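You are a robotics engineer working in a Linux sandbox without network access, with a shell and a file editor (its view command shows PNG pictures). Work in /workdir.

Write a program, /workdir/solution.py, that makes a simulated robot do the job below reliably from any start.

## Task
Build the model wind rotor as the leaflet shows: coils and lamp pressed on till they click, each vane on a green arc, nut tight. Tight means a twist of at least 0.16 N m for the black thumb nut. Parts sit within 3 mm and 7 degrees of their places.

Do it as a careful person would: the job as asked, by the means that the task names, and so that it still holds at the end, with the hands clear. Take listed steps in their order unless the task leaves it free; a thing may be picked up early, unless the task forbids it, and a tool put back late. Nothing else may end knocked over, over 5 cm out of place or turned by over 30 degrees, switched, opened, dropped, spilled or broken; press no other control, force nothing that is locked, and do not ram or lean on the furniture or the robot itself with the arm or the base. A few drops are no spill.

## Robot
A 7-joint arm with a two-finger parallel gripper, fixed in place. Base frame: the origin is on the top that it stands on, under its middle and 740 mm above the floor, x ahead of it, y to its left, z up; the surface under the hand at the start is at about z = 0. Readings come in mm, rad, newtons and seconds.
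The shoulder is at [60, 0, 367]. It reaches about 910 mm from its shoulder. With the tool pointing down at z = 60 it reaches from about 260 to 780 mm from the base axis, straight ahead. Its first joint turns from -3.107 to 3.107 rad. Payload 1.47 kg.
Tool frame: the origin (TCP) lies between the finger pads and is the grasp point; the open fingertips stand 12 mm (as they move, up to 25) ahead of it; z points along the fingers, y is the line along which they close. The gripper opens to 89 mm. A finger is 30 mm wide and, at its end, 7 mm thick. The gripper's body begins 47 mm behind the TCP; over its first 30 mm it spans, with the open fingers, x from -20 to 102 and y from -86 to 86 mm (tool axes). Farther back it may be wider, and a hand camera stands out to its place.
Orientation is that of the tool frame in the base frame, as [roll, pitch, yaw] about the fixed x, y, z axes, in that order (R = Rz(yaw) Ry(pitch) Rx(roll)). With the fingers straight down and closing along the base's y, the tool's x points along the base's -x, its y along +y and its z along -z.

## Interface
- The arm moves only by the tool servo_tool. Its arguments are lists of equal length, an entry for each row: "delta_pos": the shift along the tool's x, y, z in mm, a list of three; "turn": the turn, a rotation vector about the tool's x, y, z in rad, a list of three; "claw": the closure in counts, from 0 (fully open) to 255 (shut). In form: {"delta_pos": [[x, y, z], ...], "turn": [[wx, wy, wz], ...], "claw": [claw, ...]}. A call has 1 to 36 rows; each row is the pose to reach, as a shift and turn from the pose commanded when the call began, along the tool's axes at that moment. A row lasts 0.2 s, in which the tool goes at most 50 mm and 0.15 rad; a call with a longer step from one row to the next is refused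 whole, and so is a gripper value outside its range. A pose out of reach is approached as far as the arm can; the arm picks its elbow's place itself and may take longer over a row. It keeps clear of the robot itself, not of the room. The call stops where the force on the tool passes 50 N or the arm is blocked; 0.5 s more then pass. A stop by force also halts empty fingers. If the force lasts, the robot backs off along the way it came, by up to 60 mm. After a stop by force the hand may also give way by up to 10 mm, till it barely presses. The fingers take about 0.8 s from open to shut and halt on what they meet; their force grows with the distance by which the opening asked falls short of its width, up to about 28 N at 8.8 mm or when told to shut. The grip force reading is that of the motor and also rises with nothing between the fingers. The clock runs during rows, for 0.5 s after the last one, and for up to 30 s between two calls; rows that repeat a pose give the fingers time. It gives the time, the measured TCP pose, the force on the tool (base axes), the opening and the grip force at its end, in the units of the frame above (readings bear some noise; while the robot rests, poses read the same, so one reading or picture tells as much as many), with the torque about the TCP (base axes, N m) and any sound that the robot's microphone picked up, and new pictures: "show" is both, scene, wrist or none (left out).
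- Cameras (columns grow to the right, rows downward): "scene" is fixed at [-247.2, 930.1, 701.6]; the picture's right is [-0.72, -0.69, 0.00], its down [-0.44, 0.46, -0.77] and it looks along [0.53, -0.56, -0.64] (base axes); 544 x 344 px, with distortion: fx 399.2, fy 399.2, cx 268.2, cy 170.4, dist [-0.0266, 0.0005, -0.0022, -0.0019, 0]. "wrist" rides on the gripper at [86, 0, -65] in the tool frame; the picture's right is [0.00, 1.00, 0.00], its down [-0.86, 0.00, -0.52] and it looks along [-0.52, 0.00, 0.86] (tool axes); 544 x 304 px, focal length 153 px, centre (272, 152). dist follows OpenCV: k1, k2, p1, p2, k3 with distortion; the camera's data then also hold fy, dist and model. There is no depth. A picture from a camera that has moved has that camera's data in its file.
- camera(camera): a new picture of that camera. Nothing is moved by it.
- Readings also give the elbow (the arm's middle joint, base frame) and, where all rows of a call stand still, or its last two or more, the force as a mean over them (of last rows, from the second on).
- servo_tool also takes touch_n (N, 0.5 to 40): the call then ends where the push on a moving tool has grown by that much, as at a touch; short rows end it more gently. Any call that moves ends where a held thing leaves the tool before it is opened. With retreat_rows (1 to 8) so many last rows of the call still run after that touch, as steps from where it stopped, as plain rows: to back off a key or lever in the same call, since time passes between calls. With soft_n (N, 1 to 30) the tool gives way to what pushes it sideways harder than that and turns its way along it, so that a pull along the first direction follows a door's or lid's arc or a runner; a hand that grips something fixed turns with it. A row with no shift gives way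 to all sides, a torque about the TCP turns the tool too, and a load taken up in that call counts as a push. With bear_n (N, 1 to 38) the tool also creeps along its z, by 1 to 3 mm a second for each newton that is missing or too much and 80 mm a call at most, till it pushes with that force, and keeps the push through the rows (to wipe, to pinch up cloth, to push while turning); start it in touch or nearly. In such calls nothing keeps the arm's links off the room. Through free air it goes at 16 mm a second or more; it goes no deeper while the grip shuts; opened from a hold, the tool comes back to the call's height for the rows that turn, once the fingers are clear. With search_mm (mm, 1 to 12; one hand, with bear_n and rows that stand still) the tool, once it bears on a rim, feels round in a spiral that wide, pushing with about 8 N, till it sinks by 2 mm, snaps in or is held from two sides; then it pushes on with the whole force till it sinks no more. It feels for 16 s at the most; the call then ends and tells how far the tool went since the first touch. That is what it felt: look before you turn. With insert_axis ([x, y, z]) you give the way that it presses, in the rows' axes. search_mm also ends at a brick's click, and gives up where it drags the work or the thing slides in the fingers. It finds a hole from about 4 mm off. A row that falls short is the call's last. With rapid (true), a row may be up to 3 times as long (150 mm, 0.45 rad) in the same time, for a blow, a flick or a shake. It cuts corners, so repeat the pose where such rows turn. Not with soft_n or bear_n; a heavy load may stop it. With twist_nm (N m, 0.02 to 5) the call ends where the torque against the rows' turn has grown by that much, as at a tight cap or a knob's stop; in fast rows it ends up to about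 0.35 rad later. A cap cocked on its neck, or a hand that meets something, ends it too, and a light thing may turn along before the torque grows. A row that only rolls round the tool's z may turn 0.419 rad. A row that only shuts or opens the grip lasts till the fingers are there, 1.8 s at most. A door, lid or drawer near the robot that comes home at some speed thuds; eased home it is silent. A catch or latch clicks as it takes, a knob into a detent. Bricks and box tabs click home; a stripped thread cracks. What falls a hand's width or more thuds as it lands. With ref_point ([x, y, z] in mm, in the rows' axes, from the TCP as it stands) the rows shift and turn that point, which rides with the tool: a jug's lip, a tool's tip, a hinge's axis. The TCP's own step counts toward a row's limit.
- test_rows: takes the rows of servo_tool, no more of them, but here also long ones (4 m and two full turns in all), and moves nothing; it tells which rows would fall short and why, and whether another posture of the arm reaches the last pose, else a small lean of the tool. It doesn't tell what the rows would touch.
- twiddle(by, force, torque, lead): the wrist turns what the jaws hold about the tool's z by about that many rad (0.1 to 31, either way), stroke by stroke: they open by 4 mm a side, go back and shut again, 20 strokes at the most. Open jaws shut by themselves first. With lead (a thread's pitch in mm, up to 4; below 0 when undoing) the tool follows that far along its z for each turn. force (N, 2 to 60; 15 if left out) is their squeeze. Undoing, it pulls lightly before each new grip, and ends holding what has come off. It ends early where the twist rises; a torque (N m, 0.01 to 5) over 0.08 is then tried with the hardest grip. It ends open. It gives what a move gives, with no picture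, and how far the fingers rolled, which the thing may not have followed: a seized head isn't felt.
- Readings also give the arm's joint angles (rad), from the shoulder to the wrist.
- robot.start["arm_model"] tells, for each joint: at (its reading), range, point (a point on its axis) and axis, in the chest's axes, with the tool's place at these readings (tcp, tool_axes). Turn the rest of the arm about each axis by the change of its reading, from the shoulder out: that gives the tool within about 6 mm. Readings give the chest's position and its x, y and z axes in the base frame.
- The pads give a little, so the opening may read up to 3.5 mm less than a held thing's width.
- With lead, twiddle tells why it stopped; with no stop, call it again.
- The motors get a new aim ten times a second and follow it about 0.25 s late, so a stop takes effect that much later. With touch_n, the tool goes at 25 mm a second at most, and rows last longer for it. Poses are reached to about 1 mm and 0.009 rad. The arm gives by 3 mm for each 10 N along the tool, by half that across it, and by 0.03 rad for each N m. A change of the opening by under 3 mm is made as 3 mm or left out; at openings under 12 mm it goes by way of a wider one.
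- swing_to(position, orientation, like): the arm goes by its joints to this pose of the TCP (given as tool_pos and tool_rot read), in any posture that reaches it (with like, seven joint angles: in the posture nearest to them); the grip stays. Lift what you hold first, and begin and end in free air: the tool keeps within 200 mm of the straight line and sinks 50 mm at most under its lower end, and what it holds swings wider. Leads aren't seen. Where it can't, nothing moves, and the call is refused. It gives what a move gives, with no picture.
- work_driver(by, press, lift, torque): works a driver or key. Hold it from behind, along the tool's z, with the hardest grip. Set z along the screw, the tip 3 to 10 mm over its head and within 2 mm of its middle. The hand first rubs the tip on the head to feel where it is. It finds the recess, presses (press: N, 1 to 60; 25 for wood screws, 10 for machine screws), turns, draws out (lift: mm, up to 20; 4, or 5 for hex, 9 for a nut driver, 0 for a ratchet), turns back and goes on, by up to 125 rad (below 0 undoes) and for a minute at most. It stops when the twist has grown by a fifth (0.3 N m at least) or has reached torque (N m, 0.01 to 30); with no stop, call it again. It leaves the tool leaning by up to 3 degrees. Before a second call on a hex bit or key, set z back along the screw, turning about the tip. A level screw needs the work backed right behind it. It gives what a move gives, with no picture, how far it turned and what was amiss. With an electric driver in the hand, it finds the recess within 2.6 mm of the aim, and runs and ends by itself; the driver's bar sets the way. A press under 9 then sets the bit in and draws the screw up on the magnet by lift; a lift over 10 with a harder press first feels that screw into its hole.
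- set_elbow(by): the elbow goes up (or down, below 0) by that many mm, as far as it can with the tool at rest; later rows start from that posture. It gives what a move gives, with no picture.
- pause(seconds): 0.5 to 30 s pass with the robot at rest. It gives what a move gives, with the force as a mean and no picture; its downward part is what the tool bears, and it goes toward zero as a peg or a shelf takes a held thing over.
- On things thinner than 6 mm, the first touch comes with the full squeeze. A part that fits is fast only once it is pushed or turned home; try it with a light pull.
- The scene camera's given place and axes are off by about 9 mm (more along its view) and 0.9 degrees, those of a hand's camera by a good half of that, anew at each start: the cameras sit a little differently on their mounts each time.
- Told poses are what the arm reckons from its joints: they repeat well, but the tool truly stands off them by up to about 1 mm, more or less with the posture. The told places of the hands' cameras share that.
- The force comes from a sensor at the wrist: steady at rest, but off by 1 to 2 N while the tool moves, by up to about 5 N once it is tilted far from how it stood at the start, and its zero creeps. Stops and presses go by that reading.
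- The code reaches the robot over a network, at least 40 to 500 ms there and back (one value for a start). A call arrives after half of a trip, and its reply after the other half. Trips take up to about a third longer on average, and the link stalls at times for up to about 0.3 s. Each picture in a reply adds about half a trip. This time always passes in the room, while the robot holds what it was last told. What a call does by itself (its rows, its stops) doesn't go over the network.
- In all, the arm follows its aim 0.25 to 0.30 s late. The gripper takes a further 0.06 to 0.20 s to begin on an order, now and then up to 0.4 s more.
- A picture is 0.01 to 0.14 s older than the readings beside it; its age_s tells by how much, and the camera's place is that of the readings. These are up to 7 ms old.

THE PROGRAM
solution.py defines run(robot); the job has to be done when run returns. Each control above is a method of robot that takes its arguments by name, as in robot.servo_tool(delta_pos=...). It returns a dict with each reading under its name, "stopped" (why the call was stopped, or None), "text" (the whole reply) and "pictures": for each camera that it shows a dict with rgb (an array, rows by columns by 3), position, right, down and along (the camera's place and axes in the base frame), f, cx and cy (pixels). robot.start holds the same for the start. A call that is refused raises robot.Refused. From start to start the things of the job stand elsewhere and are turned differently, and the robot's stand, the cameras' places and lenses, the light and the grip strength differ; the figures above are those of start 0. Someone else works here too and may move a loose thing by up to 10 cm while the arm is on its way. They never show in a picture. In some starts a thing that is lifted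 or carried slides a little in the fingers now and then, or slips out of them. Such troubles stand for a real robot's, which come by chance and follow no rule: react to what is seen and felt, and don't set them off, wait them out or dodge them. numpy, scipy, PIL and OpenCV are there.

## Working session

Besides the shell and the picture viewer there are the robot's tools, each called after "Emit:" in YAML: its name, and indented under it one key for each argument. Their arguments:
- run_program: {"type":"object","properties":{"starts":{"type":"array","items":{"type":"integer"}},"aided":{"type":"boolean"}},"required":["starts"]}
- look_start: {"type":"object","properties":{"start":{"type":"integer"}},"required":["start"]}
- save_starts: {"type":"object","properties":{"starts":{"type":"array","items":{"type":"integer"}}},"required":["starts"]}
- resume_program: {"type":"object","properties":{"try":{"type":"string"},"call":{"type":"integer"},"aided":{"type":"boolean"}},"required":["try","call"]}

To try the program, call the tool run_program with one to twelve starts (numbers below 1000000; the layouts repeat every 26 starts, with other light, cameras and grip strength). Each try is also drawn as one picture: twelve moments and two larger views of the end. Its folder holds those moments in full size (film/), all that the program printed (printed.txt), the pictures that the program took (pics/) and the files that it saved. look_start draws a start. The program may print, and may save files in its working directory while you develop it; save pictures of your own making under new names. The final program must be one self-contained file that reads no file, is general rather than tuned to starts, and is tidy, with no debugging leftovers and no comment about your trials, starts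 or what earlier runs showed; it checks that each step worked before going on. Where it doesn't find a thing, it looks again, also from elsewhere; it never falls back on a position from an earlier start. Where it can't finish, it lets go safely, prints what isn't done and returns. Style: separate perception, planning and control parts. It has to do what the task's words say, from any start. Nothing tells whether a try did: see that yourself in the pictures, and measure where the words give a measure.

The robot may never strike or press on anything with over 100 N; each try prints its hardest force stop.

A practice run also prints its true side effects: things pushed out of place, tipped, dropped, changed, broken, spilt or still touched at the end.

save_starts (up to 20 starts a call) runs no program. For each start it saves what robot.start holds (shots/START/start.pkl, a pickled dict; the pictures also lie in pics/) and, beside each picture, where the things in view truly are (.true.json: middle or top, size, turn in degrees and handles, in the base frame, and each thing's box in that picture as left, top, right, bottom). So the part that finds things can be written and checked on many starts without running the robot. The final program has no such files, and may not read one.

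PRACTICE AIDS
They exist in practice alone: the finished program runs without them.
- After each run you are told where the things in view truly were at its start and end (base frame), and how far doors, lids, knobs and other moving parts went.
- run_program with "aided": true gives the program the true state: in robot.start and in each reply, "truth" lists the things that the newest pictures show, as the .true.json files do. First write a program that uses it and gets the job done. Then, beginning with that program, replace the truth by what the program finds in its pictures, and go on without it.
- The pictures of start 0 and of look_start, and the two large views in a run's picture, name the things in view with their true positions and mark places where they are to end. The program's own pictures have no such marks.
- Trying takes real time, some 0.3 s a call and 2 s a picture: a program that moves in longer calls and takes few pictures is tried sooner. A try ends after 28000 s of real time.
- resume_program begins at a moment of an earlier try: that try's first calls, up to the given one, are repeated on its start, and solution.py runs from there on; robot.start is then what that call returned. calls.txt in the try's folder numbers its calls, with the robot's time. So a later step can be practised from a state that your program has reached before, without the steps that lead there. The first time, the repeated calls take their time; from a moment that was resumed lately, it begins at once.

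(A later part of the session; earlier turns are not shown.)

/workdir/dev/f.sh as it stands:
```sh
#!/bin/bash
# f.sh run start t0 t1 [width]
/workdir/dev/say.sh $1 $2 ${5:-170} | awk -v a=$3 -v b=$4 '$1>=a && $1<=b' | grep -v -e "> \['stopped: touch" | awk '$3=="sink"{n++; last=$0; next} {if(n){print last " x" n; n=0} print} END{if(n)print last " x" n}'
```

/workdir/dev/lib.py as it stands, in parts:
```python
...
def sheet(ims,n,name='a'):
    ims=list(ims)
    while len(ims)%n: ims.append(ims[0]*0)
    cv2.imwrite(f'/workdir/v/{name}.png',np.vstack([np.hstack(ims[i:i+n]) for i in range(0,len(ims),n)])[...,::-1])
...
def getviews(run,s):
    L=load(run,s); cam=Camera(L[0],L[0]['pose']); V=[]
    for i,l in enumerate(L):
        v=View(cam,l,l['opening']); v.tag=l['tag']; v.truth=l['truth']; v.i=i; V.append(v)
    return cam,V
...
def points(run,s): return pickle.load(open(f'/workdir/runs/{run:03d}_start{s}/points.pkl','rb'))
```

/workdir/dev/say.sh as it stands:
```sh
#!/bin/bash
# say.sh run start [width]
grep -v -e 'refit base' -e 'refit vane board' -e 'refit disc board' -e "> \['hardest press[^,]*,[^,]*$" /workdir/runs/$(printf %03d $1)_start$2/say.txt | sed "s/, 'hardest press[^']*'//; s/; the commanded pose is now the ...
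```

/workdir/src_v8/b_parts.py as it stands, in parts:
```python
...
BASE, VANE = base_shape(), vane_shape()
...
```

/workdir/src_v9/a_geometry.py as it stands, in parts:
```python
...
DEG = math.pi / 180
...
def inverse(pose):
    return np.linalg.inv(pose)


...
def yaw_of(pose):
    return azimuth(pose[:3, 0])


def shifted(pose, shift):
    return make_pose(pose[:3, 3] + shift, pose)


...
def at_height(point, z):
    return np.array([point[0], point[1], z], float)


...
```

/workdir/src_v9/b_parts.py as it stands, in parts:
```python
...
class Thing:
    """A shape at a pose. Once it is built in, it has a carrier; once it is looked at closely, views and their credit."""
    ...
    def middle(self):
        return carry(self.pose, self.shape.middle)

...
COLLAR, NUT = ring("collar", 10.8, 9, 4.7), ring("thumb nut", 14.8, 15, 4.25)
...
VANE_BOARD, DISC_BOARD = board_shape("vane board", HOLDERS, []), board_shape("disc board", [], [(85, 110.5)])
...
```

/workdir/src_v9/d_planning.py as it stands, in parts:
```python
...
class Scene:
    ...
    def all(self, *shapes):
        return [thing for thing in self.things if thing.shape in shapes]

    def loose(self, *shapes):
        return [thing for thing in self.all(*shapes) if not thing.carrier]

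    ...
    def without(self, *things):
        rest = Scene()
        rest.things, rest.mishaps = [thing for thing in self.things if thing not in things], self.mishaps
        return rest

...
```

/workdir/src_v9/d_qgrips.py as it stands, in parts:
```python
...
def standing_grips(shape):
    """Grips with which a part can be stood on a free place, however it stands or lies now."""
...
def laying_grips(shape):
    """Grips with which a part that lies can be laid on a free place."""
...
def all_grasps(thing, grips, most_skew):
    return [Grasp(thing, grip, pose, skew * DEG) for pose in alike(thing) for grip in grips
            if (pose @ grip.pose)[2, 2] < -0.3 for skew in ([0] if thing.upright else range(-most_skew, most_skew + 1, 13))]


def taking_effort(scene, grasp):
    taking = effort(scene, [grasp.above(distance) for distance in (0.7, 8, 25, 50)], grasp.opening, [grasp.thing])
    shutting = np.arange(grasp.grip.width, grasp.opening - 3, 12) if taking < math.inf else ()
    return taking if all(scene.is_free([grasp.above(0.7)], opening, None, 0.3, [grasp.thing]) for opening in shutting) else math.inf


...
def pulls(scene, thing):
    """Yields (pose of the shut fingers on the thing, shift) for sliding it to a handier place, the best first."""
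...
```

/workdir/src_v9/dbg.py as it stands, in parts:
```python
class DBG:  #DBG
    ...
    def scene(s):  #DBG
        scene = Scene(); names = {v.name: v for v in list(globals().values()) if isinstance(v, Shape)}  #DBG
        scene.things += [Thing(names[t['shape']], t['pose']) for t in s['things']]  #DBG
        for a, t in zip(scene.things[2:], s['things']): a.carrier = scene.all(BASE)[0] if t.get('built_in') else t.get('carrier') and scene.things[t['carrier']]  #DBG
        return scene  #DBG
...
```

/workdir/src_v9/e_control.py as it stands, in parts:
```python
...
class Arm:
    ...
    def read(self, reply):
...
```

```bash
cd /workdir && sed -n 60,238p src/b_parts.py
```

```text
class Shape:
    """The solids that a thing is made of and the edges that it shows, in its own frame."""

    def __init__(self, name, solids, edges=()):
        self.name, self.solids, self.edges = name, solids, edges
        skeletons = [solid.skeleton() for solid in solids]
        self.points = np.concatenate(skeletons)
        self.core = np.concatenate([0.75 * points + 0.25 * points.mean(0) for points in skeletons])[::1 + len(self.points) // 100]
        self.lows, self.highs = np.swapaxes([(points.min(0) - 2, points.max(0) + 2) for points in skeletons], 0, 1)
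        self.bounds = Box(self.points.min(0), self.points.max(0))
        self.middle = (self.bounds.low + self.bounds.high) / 2
        self.size = norm(self.points - self.middle).max()
        self.radius, self.height = norm(self.points[:, :2]).max(), self.bounds.high[2]

    def hides(self, points, eye, skin=0.25):
        return np.any([solid.hides(points, eye, skin) for solid in self.solids], 0)

    def distance(self, points, limit):
        points = points[((points > self.bounds.low - limit) & (points < self.bounds.high + limit)).all(1)]
        if not len(points):
            return limit
        near = ((points.max(0) > self.lows - limit) & (points.min(0) < self.highs + limit)).all(1)
        return min([limit] + [solid.distance(points).min() for solid in itertools.compress(self.solids, near)])


class Thing:
    """A shape at a pose. Once it is built in, it has a carrier; once it is looked at closely, views and their credit."""

    def __init__(self, shape, pose):
        self.shape, self.pose, self.carrier, self.views, self.credit = shape, pose, None, [], 0.0

    @property
    def points(self):
        return carry(self.pose, self.shape.points)

    @property
    def top(self):
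        return at_height(self.middle, self.points[:, 2].max())

    @property
    def level(self):
        return abs(self.pose[2, 2]) > 0.9999

    @property
    def middle(self):
        return carry(self.pose, self.shape.middle)

    @property
    def upright(self):
        return abs(self.pose[2, 2]) > 0.9

    def gap(self, other, limit):
        """The least distance to another thing, or the limit if that is less."""
        if math.dist(self.middle, other.middle) > self.shape.size + other.shape.size + limit:
            return limit
        mine = inverse(other.pose) @ self.pose
        limit = other.shape.distance(carry(mine, self.shape.points), limit)
        return self.shape.distance(carry(inverse(mine), other.shape.points), limit) if limit > 0 else limit


def ring(name, radius, height, bore, cue=ANY):
    edges = [circle(radius, height), circle(bore, height, cue=cue), circle(radius, 0), circle(bore, 0),
             Flank((radius, 1), (radius, height - 1))]
    return Shape(name, [Rod(radius, 0, height)], edges)


def lying_poses(shape):
    """The ways in which a part lies along x, with its middle over the origin."""
    height = (shape.bounds.high - shape.middle)[1]
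    return [make_pose(EZ * height, axes_from(EX, x)) @ make_pose(-shape.middle) for x in ((EY, -EY) if shape is VANE else [EZ])]


def plate_holes():
    return [circle(3.15, PLATE, heading(k * math.pi / 2) * (SLOT + s * POST)) for k in range(4) for s in (1, -1)]


def base_shape():
    solids = [Box((-100, -75, 0), (100, 75, BASE_TOP - 2)), Box((-97, -72, 0), (97, 72, BASE_TOP)), Rod(3.8, BASE_TOP, SHAFT_TOP)]
    edges = rectangle(100, 75, BASE_TOP - 2) + [Flank((3.8, BASE_TOP + 3), (3.8, SHAFT_TOP - 3)), circle(3.1, SHAFT_TOP)]
    for pin in COIL_PINS + [LAMP_PIN]:
        solids.append(Rod(3, BASE_TOP, PIN_TOP, pin))
        edges.append(Flank((3.3, BASE_TOP + 1), (3.0, PIN_TOP - 3), pin))
    return Shape("base", solids, edges)


def vane_shapes():
    """Two posts with a pin at each end and a bent wall between them that bulges toward y; and its two ends alone."""
    bend, centre = 19.0, np.array([0, VANE_APEX - 19.0, 0])
    solids = [Box((bend - 2.2, -4, -VANE_END), (bend - 0.3, 4, VANE_END), flat_pose(centre, math.pi / 2 + angle))
              for angle in np.linspace(-0.87, 0.87, 5)]
    sides, rims, hollows = [Flank((bend, 2 - VANE_END), (bend, VANE_END - 2), centre, GREEN, facing=0.35)], [], []
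    wall, around = heading(math.pi / 2 + np.linspace(-1.05, 1.05, 14)), heading(2 * math.pi * shares(10))
    for end in EZ, -EZ:
        rims += [Edge(centre + wall * radius + end * VANE_END, np.cross(EZ, wall), end, GREEN) for radius in (bend, bend - 2)]
        hollows.append(Edge(centre + wall * (bend - 2) + end * VANE_END, np.cross(EZ, wall), -wall, LIGHT))
    for post in (POST * EX, -POST * EX):
        solids += [Rod(POST_RADIUS, -VANE_END, VANE_END, post), Rod(2.5, -VANE_TIP, VANE_TIP, post)]
        sides.append(Flank((POST_RADIUS, 2 - VANE_END), (POST_RADIUS, VANE_END - 2), post, GREEN))
        for s in (1, -1):
            rims.append(Edge(post + around * POST_RADIUS + s * EZ * VANE_END, np.cross(EZ, around), s * EZ, GREEN))
            sides.append(Flank((2.8, s * (VANE_END + 2.2) - 2), (2.8, s * (VANE_END + 2.2) + 2), post, GREEN))
    return Shape("vane", solids, sides + rims), Shape("vane's ends", solids, rims + hollows)


def board_shape(name, holders, pegs):
    x, y = 135, 155.3
    solids = [Box((-x, -y, 0), (x, y, BOARD_TOP))] + [Rod(3.5, BOARD_TOP, 27, peg) for peg in pegs]
    for s in (1, -1):
        solids += [Box((s * x, -y, 0), (s * (x - 3.8), y, 10)), Box((-x, s * y, 0), (x, s * (y - 3.8), 10))]
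    solids += [Box((-28.3, -10.2, -9), (28.3, 22.3, 0), make_pose(holder)) for holder in holders]
    holes = [circle(3.4, holder[2], holder + s * POST * EX, DARK) for holder in holders for s in (1, -1)]
    return Shape(name, solids, rectangle(x, y, 10) + holes)


def leaflet_shapes():
    """A card that leans back from its foot, toward y; and the room round it, the wall and its shelf, to be kept out of."""
    face = make_pose((0, 0, 5.7), rotation(EX * 60.3 * DEG))
    edges = [line(*carry(face, [(s * 211, 5, 0), (s * 211, 150, 0)]), s * EX, LIGHT) for s in (1, -1)]
    edges.append(line(*carry(face, [(-205, 0, 0), (205, 0, 0)]), -EY, LIGHT))
    return (Shape("leaflet", [Box((-211, 0, -6), (211, 301, 0), face)], edges),
            Shape("backdrop", [Box((-222, 10, -60), (222, 312, 8), face), Box((-900, 180, 0), (900, 600, 600)),
                               Box((-900, -165, 672), (900, 600, 900))]))


def finger_tip(opening):
    """How far ahead of the TCP the fingers end."""
    return math.sqrt(55 ** 2 - (opening / 2 - 8.9) ** 2) - 29.5


@functools.lru_cache(maxsize=None)
def hand_shape(opening, whole=True):
    """The whole hand, or what its own camera sees of it."""
    half, tip = opening / 2, finger_tip(opening)
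    solids = [Box((-20, -50, -125), (30, 50, -47))]
    if whole:
        solids += [Rod(44, -250, -125), Box((-58, -19, -117), (-20, 19, -78)), Box((-38, -45, -125), (38, 45, -77)),
                   Box((73, -15, -97), (102, 15, -62)), Box((30, -15, -130), (90, 15, -90))]
    for s in (1, -1):
        solids += [Box((-15, s * half, tip - 10), (15, s * (half + 7), tip)),
                   Box((-15, s * half, tip - 40), (15, s * (half + 13), tip - 10)),
                   Box((-15, s * (half + 2), tip - 58), (15, s * (half + 26), tip - 40)),
                   Box((-15, s * (half + 2), -95), (15, s * (half + 42), tip - 58))]
    return Shape("hand", solids)


BASE_TOP, PIN_TOP, SHAFT_TOP, BOARD_TOP, PLATE = 22.0, 35.0, 185.0, 6.0, 6.0
SLOT, POST, POST_RADIUS, VANE_APEX, VANE_END, VANE_TIP = 46.0, 17.0, 4.4, 15.1, 43.0, 48.6
PIN_LENGTH = VANE_TIP - VANE_END
COIL_PINS = [np.array([26.3 * a, 26.3 * b, BASE_TOP]) for a in (1, -1) for b in (1, -1)]
LAMP_PIN = np.array([80.6, -56.2, BASE_TOP])
HOLDERS = [np.array([x, y, 14.3]) for x in (60, -60) for y in (25, 95)]
HOLDER_SEATS = [make_pose(holder + EZ * VANE_END) @ turn for holder in HOLDERS for turn in turns(2)]

BASE, (VANE, VANE_ENDS) = base_shape(), vane_shapes()
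VANE_HOLES = Shape("holes", [Box((-25, -8, -VANE_TIP), (25, 8, -VANE_END))], [circle(3.3, -VANE_END, s * POST * EX, DARK) for s in (1, -1)])
COIL, BEARING, TUBE = ring("coil", 12.9, 18, 4.9), ring("bearing", 10.8, 21, 4.75, DARK), ring("spacer tube", 8.8, 71, 4.5)
TUBE_ENDS = Shape("tube's ends", TUBE.solids, TUBE.edges[:4])
COLLAR, NUT = ring("collar", 10.8, 9, 4.7), ring("thumb nut", 14.8, 15, 4.25)
LAMP = Shape("lamp", [Rod(10.8, 0, 14), Rod(9.1, 14, 24), Rod(6.8, 24, 32)],
             [circle(10.8, 0), circle(4, 0), circle(10.8, 14), circle(6.8, 32), Flank((10.8, 1), (10.8, 13.5)),
              Flank((9.2, 15), (9.1, 24)), Flank((9.1, 24.5), (6.8, 32))])
DISC = Shape("magnet disc", [Rod(52, 0, 8), Box((-11.1, -11.1, 8), (11.1, 11.1, 28))],
             [circle(52, 8), circle(4.2, 28)] + rectangle(11.1, 11.1, 28)
             + [circle(9.4, 8.6, heading((k + 0.5) * math.pi / 4) * 37) for k in range(8)])
WHITE_PLATE = Shape("white plate", [Rod(72, 0, PLATE), Box((-15.9, -15.9, PLATE), (15.9, 15.9, 18))],
                    [circle(72.3, PLATE)] + rectangle(15.9, 15.9, 18) + rectangle(11.4, 11.4, 18) + plate_holes())
GREEN_PLATE = Shape("green plate", [Rod(72, 0, PLATE), Rod(13.8, PLATE, 18)],
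                    [circle(72, PLATE), circle(13.8, 18), circle(4.45, 18)] + plate_holes())
RIMS = {plate: Shape("rim", [Rod(plate.radius, 0, height)], [circle(plate.radius, height, cue=cue)])
        for plate, height, cue in ((DISC, 8, DARK), (WHITE_PLATE, PLATE, LIGHT), (GREEN_PLATE, PLATE, GREEN))}
VANE_BOARD, DISC_BOARD = board_shape("vane board", HOLDERS, []), board_shape("disc board", [], [(85, 110.5)])
LEAFLET, BACKDROP = leaflet_shapes()
FURNITURE = [VANE_BOARD, DISC_BOARD, BASE]
KIT = [GREEN_PLATE, WHITE_PLATE, DISC, LAMP, BEARING, NUT, COLLAR, TUBE] + 4 * [VANE, COIL]
ROTOR = Shape("rotor", [Rod(73, 43, 149), Rod(15, 149, SHAFT_TOP)])
TABLE = Shape("table", [Box((-2000, -2000, -100), (2000, 2000, 0))])
STAND = Shape("robot's stand", [Box((-125, -125, 58), (145, 215, 100)), Box((-125, -70, 0), (90, 160, 58)),
                                Rod(32, 100, 900, (-85, 170)), Rod(88, 100, 330, (60, 0)), Rod(60, 330, 375, (60, 0))])
```

```bash
cd /workdir && cat > /tmp/t20.py <<'E'
exec(open('/workdir/dev/lib.py').read())
cam,V=getviews(31,130)
ims=[cv2.resize(V[i].rgb.clip(0,255).astype('u1'),None,fx=1.3,fy=1.3) for i in (130,131,168,169)]
sheet(ims,2)
for st in (12,13):
  sc=DBG.scene(points(31,130)[st]); b=sc.all(VANE_BOARD)[0]; print('board',b.middle,yaw_of(b.pose)/DEG)
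  for t in sc.loose(VANE,COLLAR,NUT):
    P=inverse(b.pose)@t.pose; print(t.shape.name,t.middle,'in board',P[:3,3],P[:3,2],P[:3,1])
E
OMP_NUM_THREADS=1 python3 /tmp/t20.py; dev/f.sh 26 104 1200 1640 150 | grep -E "pull|inspect|pre|gripped|SETB" | head -30
```

```text
board [315.49 596.15   7.15] -89.73813189024008
vane [480.13 729.23  15.42] in board [-130.61  165.15   10.52] [-0.01 -1.    0.02] [-0.33  0.02  0.94]
vane [329.29 717.52  18.15] in board [-121.91   14.61   12.99] [-0.29 -0.96 -0.01] [ 0.12 -0.05  0.99]
board [315.58 596.13   7.16] -89.73251553603629
vane [354.68 709.16  17.93] in board [-113.41   39.86   12.76] [-0.32 -0.95 -0.01] [ 0.11 -0.05  0.99]
1205 #116 inspect vane -> vane 0.83 [328.9 721.1 17.8] [-0.1 0 -0.1]  ERR[-1.1 0.1 -0.2] yaw 0.1 tilt 90
1219 #116 pull [358.7 718.8 56.9] [0.2 0.3 -0.9] [24.2 -6.4 0 ]
1221 #116 pressing [0.6 0.2 -1.6] [0.2 -1 2.3]
1223 #116 pulled [23.6 -5.5 -1.9] [-0.5 0 2.5]
1236 #118 inspect vane -> vane 0.82 [350.8 714.6 17.4] [-1.2 -1.3 -0.5]  ERR[-1.2 -0.4 -0.6] yaw -0.2 tilt 90
1251 #118 pull [449.3 719.7 52.8] [0 0.8 -0.6] [-85.5 51.9 0 ]
1254 #118 pressing [0 0.7 -1.1] [0.4 -0.8 2.1]
1259 #118 pulled [-84.9 52.4 -2.9] [0.6 -0.5 -0.8]
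1276 #120 inspect vane -> vane 0.27 [397.7 763.5 10.5] [5.7 -16.5 -4 ]  ERR[-26.3 -0.5 0.5] yaw 0.5 tilt 90
1276 #120 SETBACK the vane can't be taken
1307 #124 inspect vane -> vane 0.81 [350.5 714.9 18 ] [-0.4 0.4 -0.2]  ERR[-1.5 -0.1 0 ] yaw -0.0 tilt 90
1321 #126 inspect vane -> vane 0.61 [423.4 764.5 11.1] [-0.5 1.5 1.4]  ERR[-0.6 0.5 1.1] yaw 1.5 tilt 90
1336 #128 inspect vane -> vane 0.8 [350.8 714.8 17.9] [0.2 -0.1 -0.5]  ERR[-1.2 -0.2 -0.1] yaw -0.1 tilt 90
1349 #130 inspect vane -> vane 0.6 [423.7 764.5 11 ] [-0.6 1 0.9]  ERR[-0.3 0.5 1 ] yaw 1.8 tilt 90
1367 #132 inspect vane -> vane 0.8 [350.8 714.9 18 ] [-0.1 0.3 -0.4]  ERR[-1.2 -0.1 0 ] yaw -0.1 tilt 90
1381 #134 inspect vane -> vane 0.59 [423.2 764.2 11.2] [-1.1 0.6 1.1]  ERR[-0.8 0.2 1.2] yaw 1.6 tilt 90
1399 #136 inspect vane -> vane 0.81 [350.8 714.8 18.1] [0.1 0.2 -0.4]  ERR[-1.2 -0.2 0.1] yaw -0.0 tilt 90
1411 #138 inspect vane -> vane 0.6 [423.7 764.5 10.9] [-0.6 1.1 0.4]  ERR[-0.3 0.5 0.9] yaw 1.8 tilt 90
1428 #140 inspect vane -> vane 0.81 [350.9 714.9 17.8] [0.5 0.1 -0.7]  ERR[-1.1 -0.1 -0.2] yaw -0.1 tilt 90
1442 #142 inspect vane -> vane 0.61 [423.6 764.8 10.7] [-0.8 1.2 0.6]  ERR[-0.4 0.8 0.7] yaw 1.8 tilt 90
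1457 #144 inspect vane -> vane 0.79 [350.6 715 18 ] [-0.1 0.3 -0.3]  ERR[-1.4 -0 0 ] yaw -0.1 tilt 90
1470 #146 inspect vane -> vane 0.66 [424.2 765.8 9.5] [-0 2.2 -0.5]  ERR[0.2 1.8 -0.5] yaw 0.5 tilt 90
1488 #148 inspect vane -> vane 0.81 [350.7 714.9 18.2] [-0.1 0.4 -0 ]  ERR[-1.3 -0.1 0.2] yaw -0.1 tilt 90
1500 #150 inspect vane -> vane 0.77 [423.3 763.5 11.3] [3.9 10.2 -9.7]  ERR[-0.7 -0.5 1.3] yaw 0.5 tilt 90
1511 #152 inspect vane -> vane 0.75 [351.6 714.6 18.1] [1 0 -0.6]  ERR[-0.4 -0.4 0.1] yaw -0.2 tilt 90
1520 #153 pre 0.74 ERR[-0.6 -0.3 0 ] yaw -0.1 tilt 90 [1.4 1.3 -0 0.8 -0.7 0.9 1.8] cost 2.65 1.61
1527 #153 gripped 44.3 [1.2 0.1 -1.9] [0.7 -0.6 -0.7]
1528 #153 SETBACK the vane can't be taken
1556 #158 inspect vane -> vane 0.78 [54.9 410.5 9.8] [4.9 0.5 0.2]  ERR[-1.1 -0.5 -0.2] yaw -0.1 tilt 90
1561 #159 pre 0.83 ERR[-0.9 -0.5 0.3] yaw -0.2 tilt 90 [1.5 0.8 0 1.7 0 1.3 0.1] cost 0.77 0.72
```

View /workdir/v/a.png

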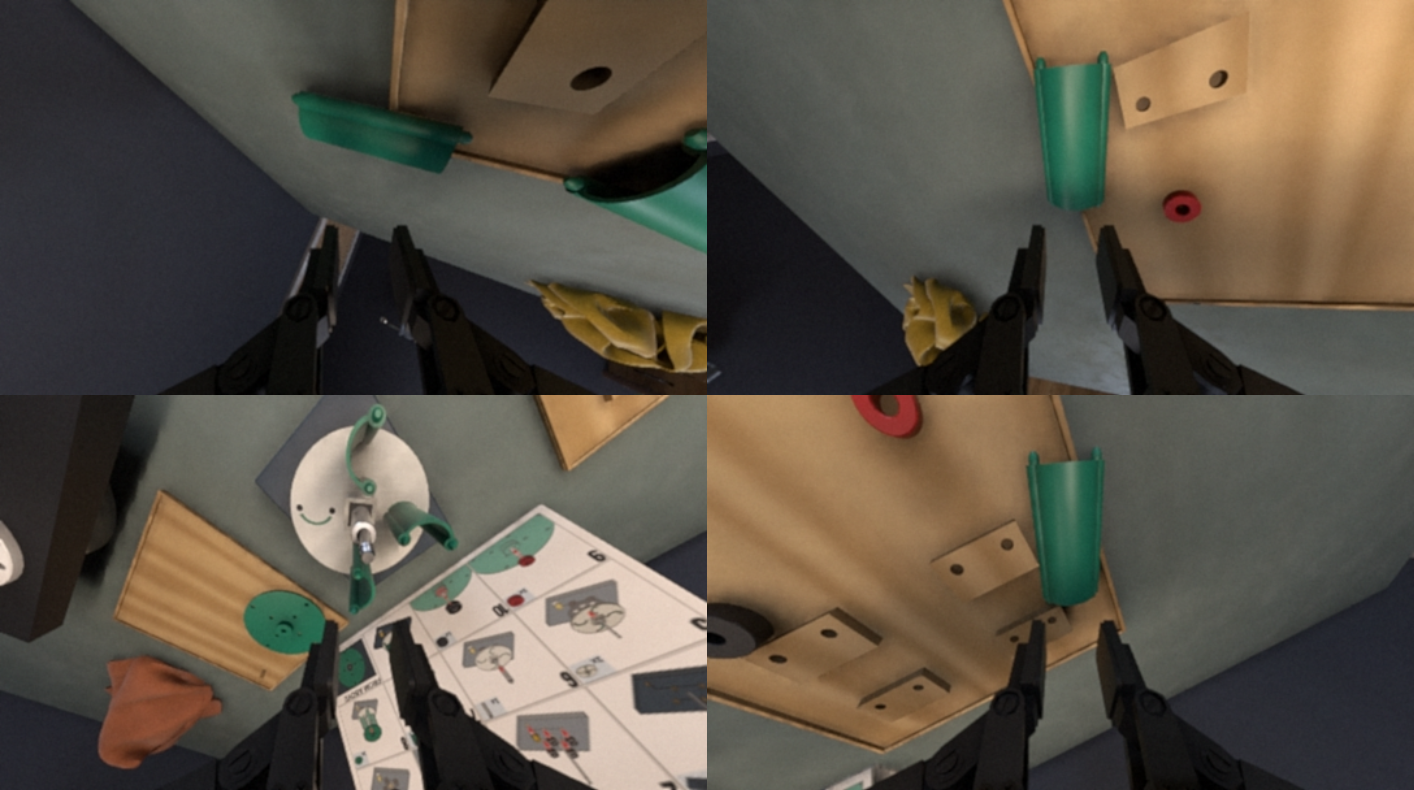

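```bash
cd /workdir && cat > /tmp/t21.py <<'E'
exec(open('/workdir/dev/lib.py').read())
for st in (12,13):
  sc=DBG.scene(points(31,130)[st])
  t=min(sc.loose(VANE),key=lambda t:t.middle[0]); t0=time.time()
  print(st,t.middle,[tuple(np.round(s[:2])) for p,s in itertools.islice(pulls(sc,t),0,30,2)],time.time()-t0)
  rest=sc.without(t)
  sure = [grip for grip in {*standing_grips(VANE), *laying_grips(VANE)} if grip.cost < 0.9]
  for sh in [(24,-7),(-50,5),(-100,10),(-100,0),(-130,0)]:
    m=Thing(VANE,shifted(t.pose,at_height(sh,0)))
    e=sorted((taking_effort(rest,g),g.grip.cost) for g in all_grasps(m,sure,0))
    print(sh,np.round(e[:5],2).tolist(),sum(a<math.inf for a,b in e))
E
OMP_NUM_THREADS=1 timeout 550 python3 /tmp/t21.py 2>&1 | sed 's/np.float64//g'
```

```text
12 [329.29 717.52  18.15] [((24.0), (-7.0)), ((11.0), (-5.0)), ((11.0), (-3.0)), ((-25.0), (-1.0)), ((25.0), (-3.0)), ((-12.0), (-1.0)), ((12.0), (-1.0))] 3.002223491668701
(24, -7) [[inf, 0.19], [inf, 0.19], [inf, 0.19], [inf, 0.19], [inf, 0.19]] 0
(-50, 5) [[inf, 0.19], [inf, 0.19], [inf, 0.19], [inf, 0.19], [inf, 0.19]] 0
(-100, 10) [[inf, 0.19], [inf, 0.19], [inf, 0.19], [inf, 0.19], [inf, 0.19]] 0
(-100, 0) [[0.52, 0.5], [0.52, 0.5], [0.52, 0.5], [0.52, 0.5], [inf, 0.19]] 4
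(-130, 0) [[0.44, 0.5], [0.44, 0.5], [0.45, 0.5], [0.45, 0.5], [0.71, 0.72]] 6
13 [354.68 709.16  17.93] [] 1.7680485248565674
(24, -7) [[inf, 0.19], [inf, 0.19], [inf, 0.19], [inf, 0.19], [inf, 0.19]] 0
(-50, 5) [[inf, 0.19], [inf, 0.19], [inf, 0.19], [inf, 0.19], [inf, 0.19]] 0
(-100, 10) [[inf, 0.19], [inf, 0.19], [inf, 0.19], [inf, 0.19], [inf, 0.19]] 0
(-100, 0) [[0.51, 0.5], [0.51, 0.5], [0.52, 0.5], [0.52, 0.5], [inf, 0.19]] 4
(-130, 0) [[0.42, 0.5], [0.42, 0.5], [0.43, 0.5], [0.43, 0.5], [0.7, 0.72]] 6
```

```bash
cd /workdir && dev/f.sh 31 129 100 480 170 | grep -v -e "no route" -e refit -e track | head -70; echo; dev/f.sh 31 131 130 230 170 | grep -v -e "no route" -e refit -e track | head -20
```

```text
102 #17 base [266.1 -156.9 -0 ] -93.47 0.75 ERR[0.1 0.1 0.5] yaw -0.5 tilt 0
110 #19 inspect spacer tube -> spacer tube 0.58 [371.5 -537.3 41.5] [0.6 4.6 -0 ] level ERR[0.5 0.7 0.5] tilt 0
110 #19 ===== 0 clear
110 #19 ===== 1 lamp
124 #21 inspect lamp -> lamp 0.21 [145.7 549.3 16 ] [-0.7 1.3 0 ] level ERR[-287.3 353.3 0 ] tilt 98
132 #24 candidates [260 324 16] 0.60 [260 324 16] 0.60 [175 581 10] 0.45 [163 669 10] 0.43
150 #26 inspect lamp -> lamp 0.24 [261.5 318.3 14.9] [1.2 -5.4 -1.4]  ERR[-171.5 122.3 -1.1] tilt 98
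157 #28 inspect lamp -> lamp 0.4 [173.1 575.7 15 ] [-1.9 -5.7 4.8]  ERR[-259.9 379.7 -1 ] tilt 98
157 #28 SETBACK a part was not where it had been
165 #30 round lamp 2 0.44 [-1.8 0.6 3.3] ERR[-261.7 380.3 2.2] tilt 98
173 #32 inspect lamp -> lamp 0.41 [173.3 576.5 18.5] [0.2 0.8 3.6]  ERR[-259.7 380.5 2.5] tilt 98
185 #33 pre 0.34 ERR[-259.6 380.7 3 ] tilt 98 [1.7 1.1 -0 1.1 -0.7 1.5 2.4] cost 0.37 0.37
197 #33 gripped 0.0 [1.5 0.1 -1.5] [0.1 -0.1 0.1]
198 #33 SETBACK the fingers missed the lamp
210 #38 candidates [173 615 10] 0.41 [167 574 10] 0.41 [86 540 10] 0.35 [153 603 10] 0.35
230 #40 inspect lamp -> bearing 0.4 [171.8 608.6 20.3] [-1 -6.3 10 ]  ERR[-92.2 294.6 3.3] tilt 0
234 #42 inspect lamp -> lamp 0.44 [168.3 572.6 16.9] [1.7 -1.2 6.6]  ERR[-264.7 376.6 0.9] tilt 98
234 #42 round bearing 2 0.27 [-1.4 -1.2 -2.1] ERR[-93.6 293.4 1.1] tilt 0
243 #43 pre 0.27 ERR[-265.1 376.3 -0.3] tilt 98 [1 1 0 2.1 -0.7 -1 -0 ] cost 0.1 0.1
248 #43 touched [0.4 0.2 2.4] [0.1 -0.3 2.6]
251 #43 gripped 1.1 [-2.4 -0.3 1.3] [0.2 -0.3 2.4]
252 #43 SETBACK the fingers missed the lamp
261 #45 round bearing 2 0.32 [-0.3 -3.2 -6.8] ERR[-92.5 291.4 -3.6] tilt 0
267 #47 inspect lamp -> bearing 0.73 [263.3 314.6 16.5] [-0.5 0.7 -5.5] level ERR[-0.7 0.6 -0.5] tilt 0
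267 #47 SETBACK a part was not where it had been
281 #51 inspect lamp -> lamp 0.39 [177.2 608.7 29.5] [-0 -0.1 8.1]  ERR[-255.8 412.7 13.5] tilt 98
288 #52 pre 0.36 ERR[-256.1 412 15.1] tilt 98 [1.2 1 0.1 1.2 0.5 1.3 -2.3] cost 0.37 0.37
299 #52 gripped 2.5 [1.1 0.4 -1.2] [-0.2 -0.3 -0.4]
300 #52 SETBACK the fingers missed the lamp
312 #57 candidates [156 603 10] 0.43 [179 579 10] 0.41 [171 574 10] 0.39 [194 624 16]U 0.36
328 #59 inspect lamp -> bearing 0.47 [164.5 598.7 22.4] [8.9 -4.3 12.1]  ERR[-99.5 284.7 5.4] tilt 0
333 #61 inspect lamp -> bearing 0.44 [189.3 622 9.2] [-4.3 -2.2 -6.8]  ERR[-74.7 308 -7.8] tilt 0
353 #71 candidates [183 568 16]U 0.47
396 #73 inspect lamp -> bearing 0.41 [173.1 571.2 21 ] [-9.6 3.3 5 ]  ERR[-90.9 257.2 4 ] tilt 0
409 #76 candidates [435 193 12] 0.36
429 #78 inspect lamp -> lamp 0.38 [432.8 196.2 17.7] [-2.7 3.3 5.5]  ERR[-0.2 0.2 1.7] tilt 98
444 #80 inspect vane -> vane 0.78 [426 223.2 28.4] [0.2 -0.8 -0.6]  ERR[0 -0.8 -0.6] yaw -0.4 tilt 90
453 #81 pre 0.76 ERR[-0.1 -1 -1 ] yaw -0.3 tilt 90 [1.1 0.7 0 2.6 1 -0.9 0.2] cost 0.77 0.73
459 #81 gripped 42.4 [1.6 -0.1 -1.3] [-0.1 0.1 0.4]
470 #82 load [63, 63, 0, 0] [-0 0 -0] [0 -0 -0] ERR[-0.1 0.2 0.2] yaw -4.1 tilt 180
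479 #82 sink -2 False [0.1 -0 -1.2] [-0.6 0 0.9] x3

139 #21 inspect lamp -> lamp 0.61 [378.9 199.8 9.8] [0 -0.1 -2.3]  ERR[-2.1 0.8 -0.2] tilt 94
148 #22 pre 0.55 ERR[-2.1 0.5 0.2] tilt 94 [0.3 0.4 0 2.3 0.5 0.8 -0.1] cost 1.24 1.0
161 #22 gripped 24.0 [-1.2 -0.2 -1.6] [-0.5 2.8 1.8]
162 #22 SETBACK the fingers missed the lamp
185 #26 inspect lamp -> lamp 0.61 [379.1 198.7 10.5] [-0.7 0 -0.5]  ERR[-0.9 0.7 0.5] tilt 94
191 #27 pre 0.58 ERR[-0.9 0.6 0.5] tilt 94 [0.6 0.4 0 2.4 -0.3 0.6 -0.7] cost 0.93 0.86
197 #27 touched [0.3 -0 -0.8] [-0.2 0.1 0.3]
199 #27 gripped 32.7 [0.4 -0.5 0.1] [-0.3 -0.1 0 ]
211 #28 load [56, 56, 0, 0] [-0 -0 0] [0 -0 -0] ERR[1.3 0.9 0.7] tilt 89
214 #28 sink -8 False [-0.2 0.2 3 ] [-0.3 0.1 0.4] x1
225 #30 inspect lamp -> lamp 0.6 [79.1 -335.1 9.5] [-0.9 4.9 -1.5]  ERR[1.1 0.9 -0.5] tilt 94
```

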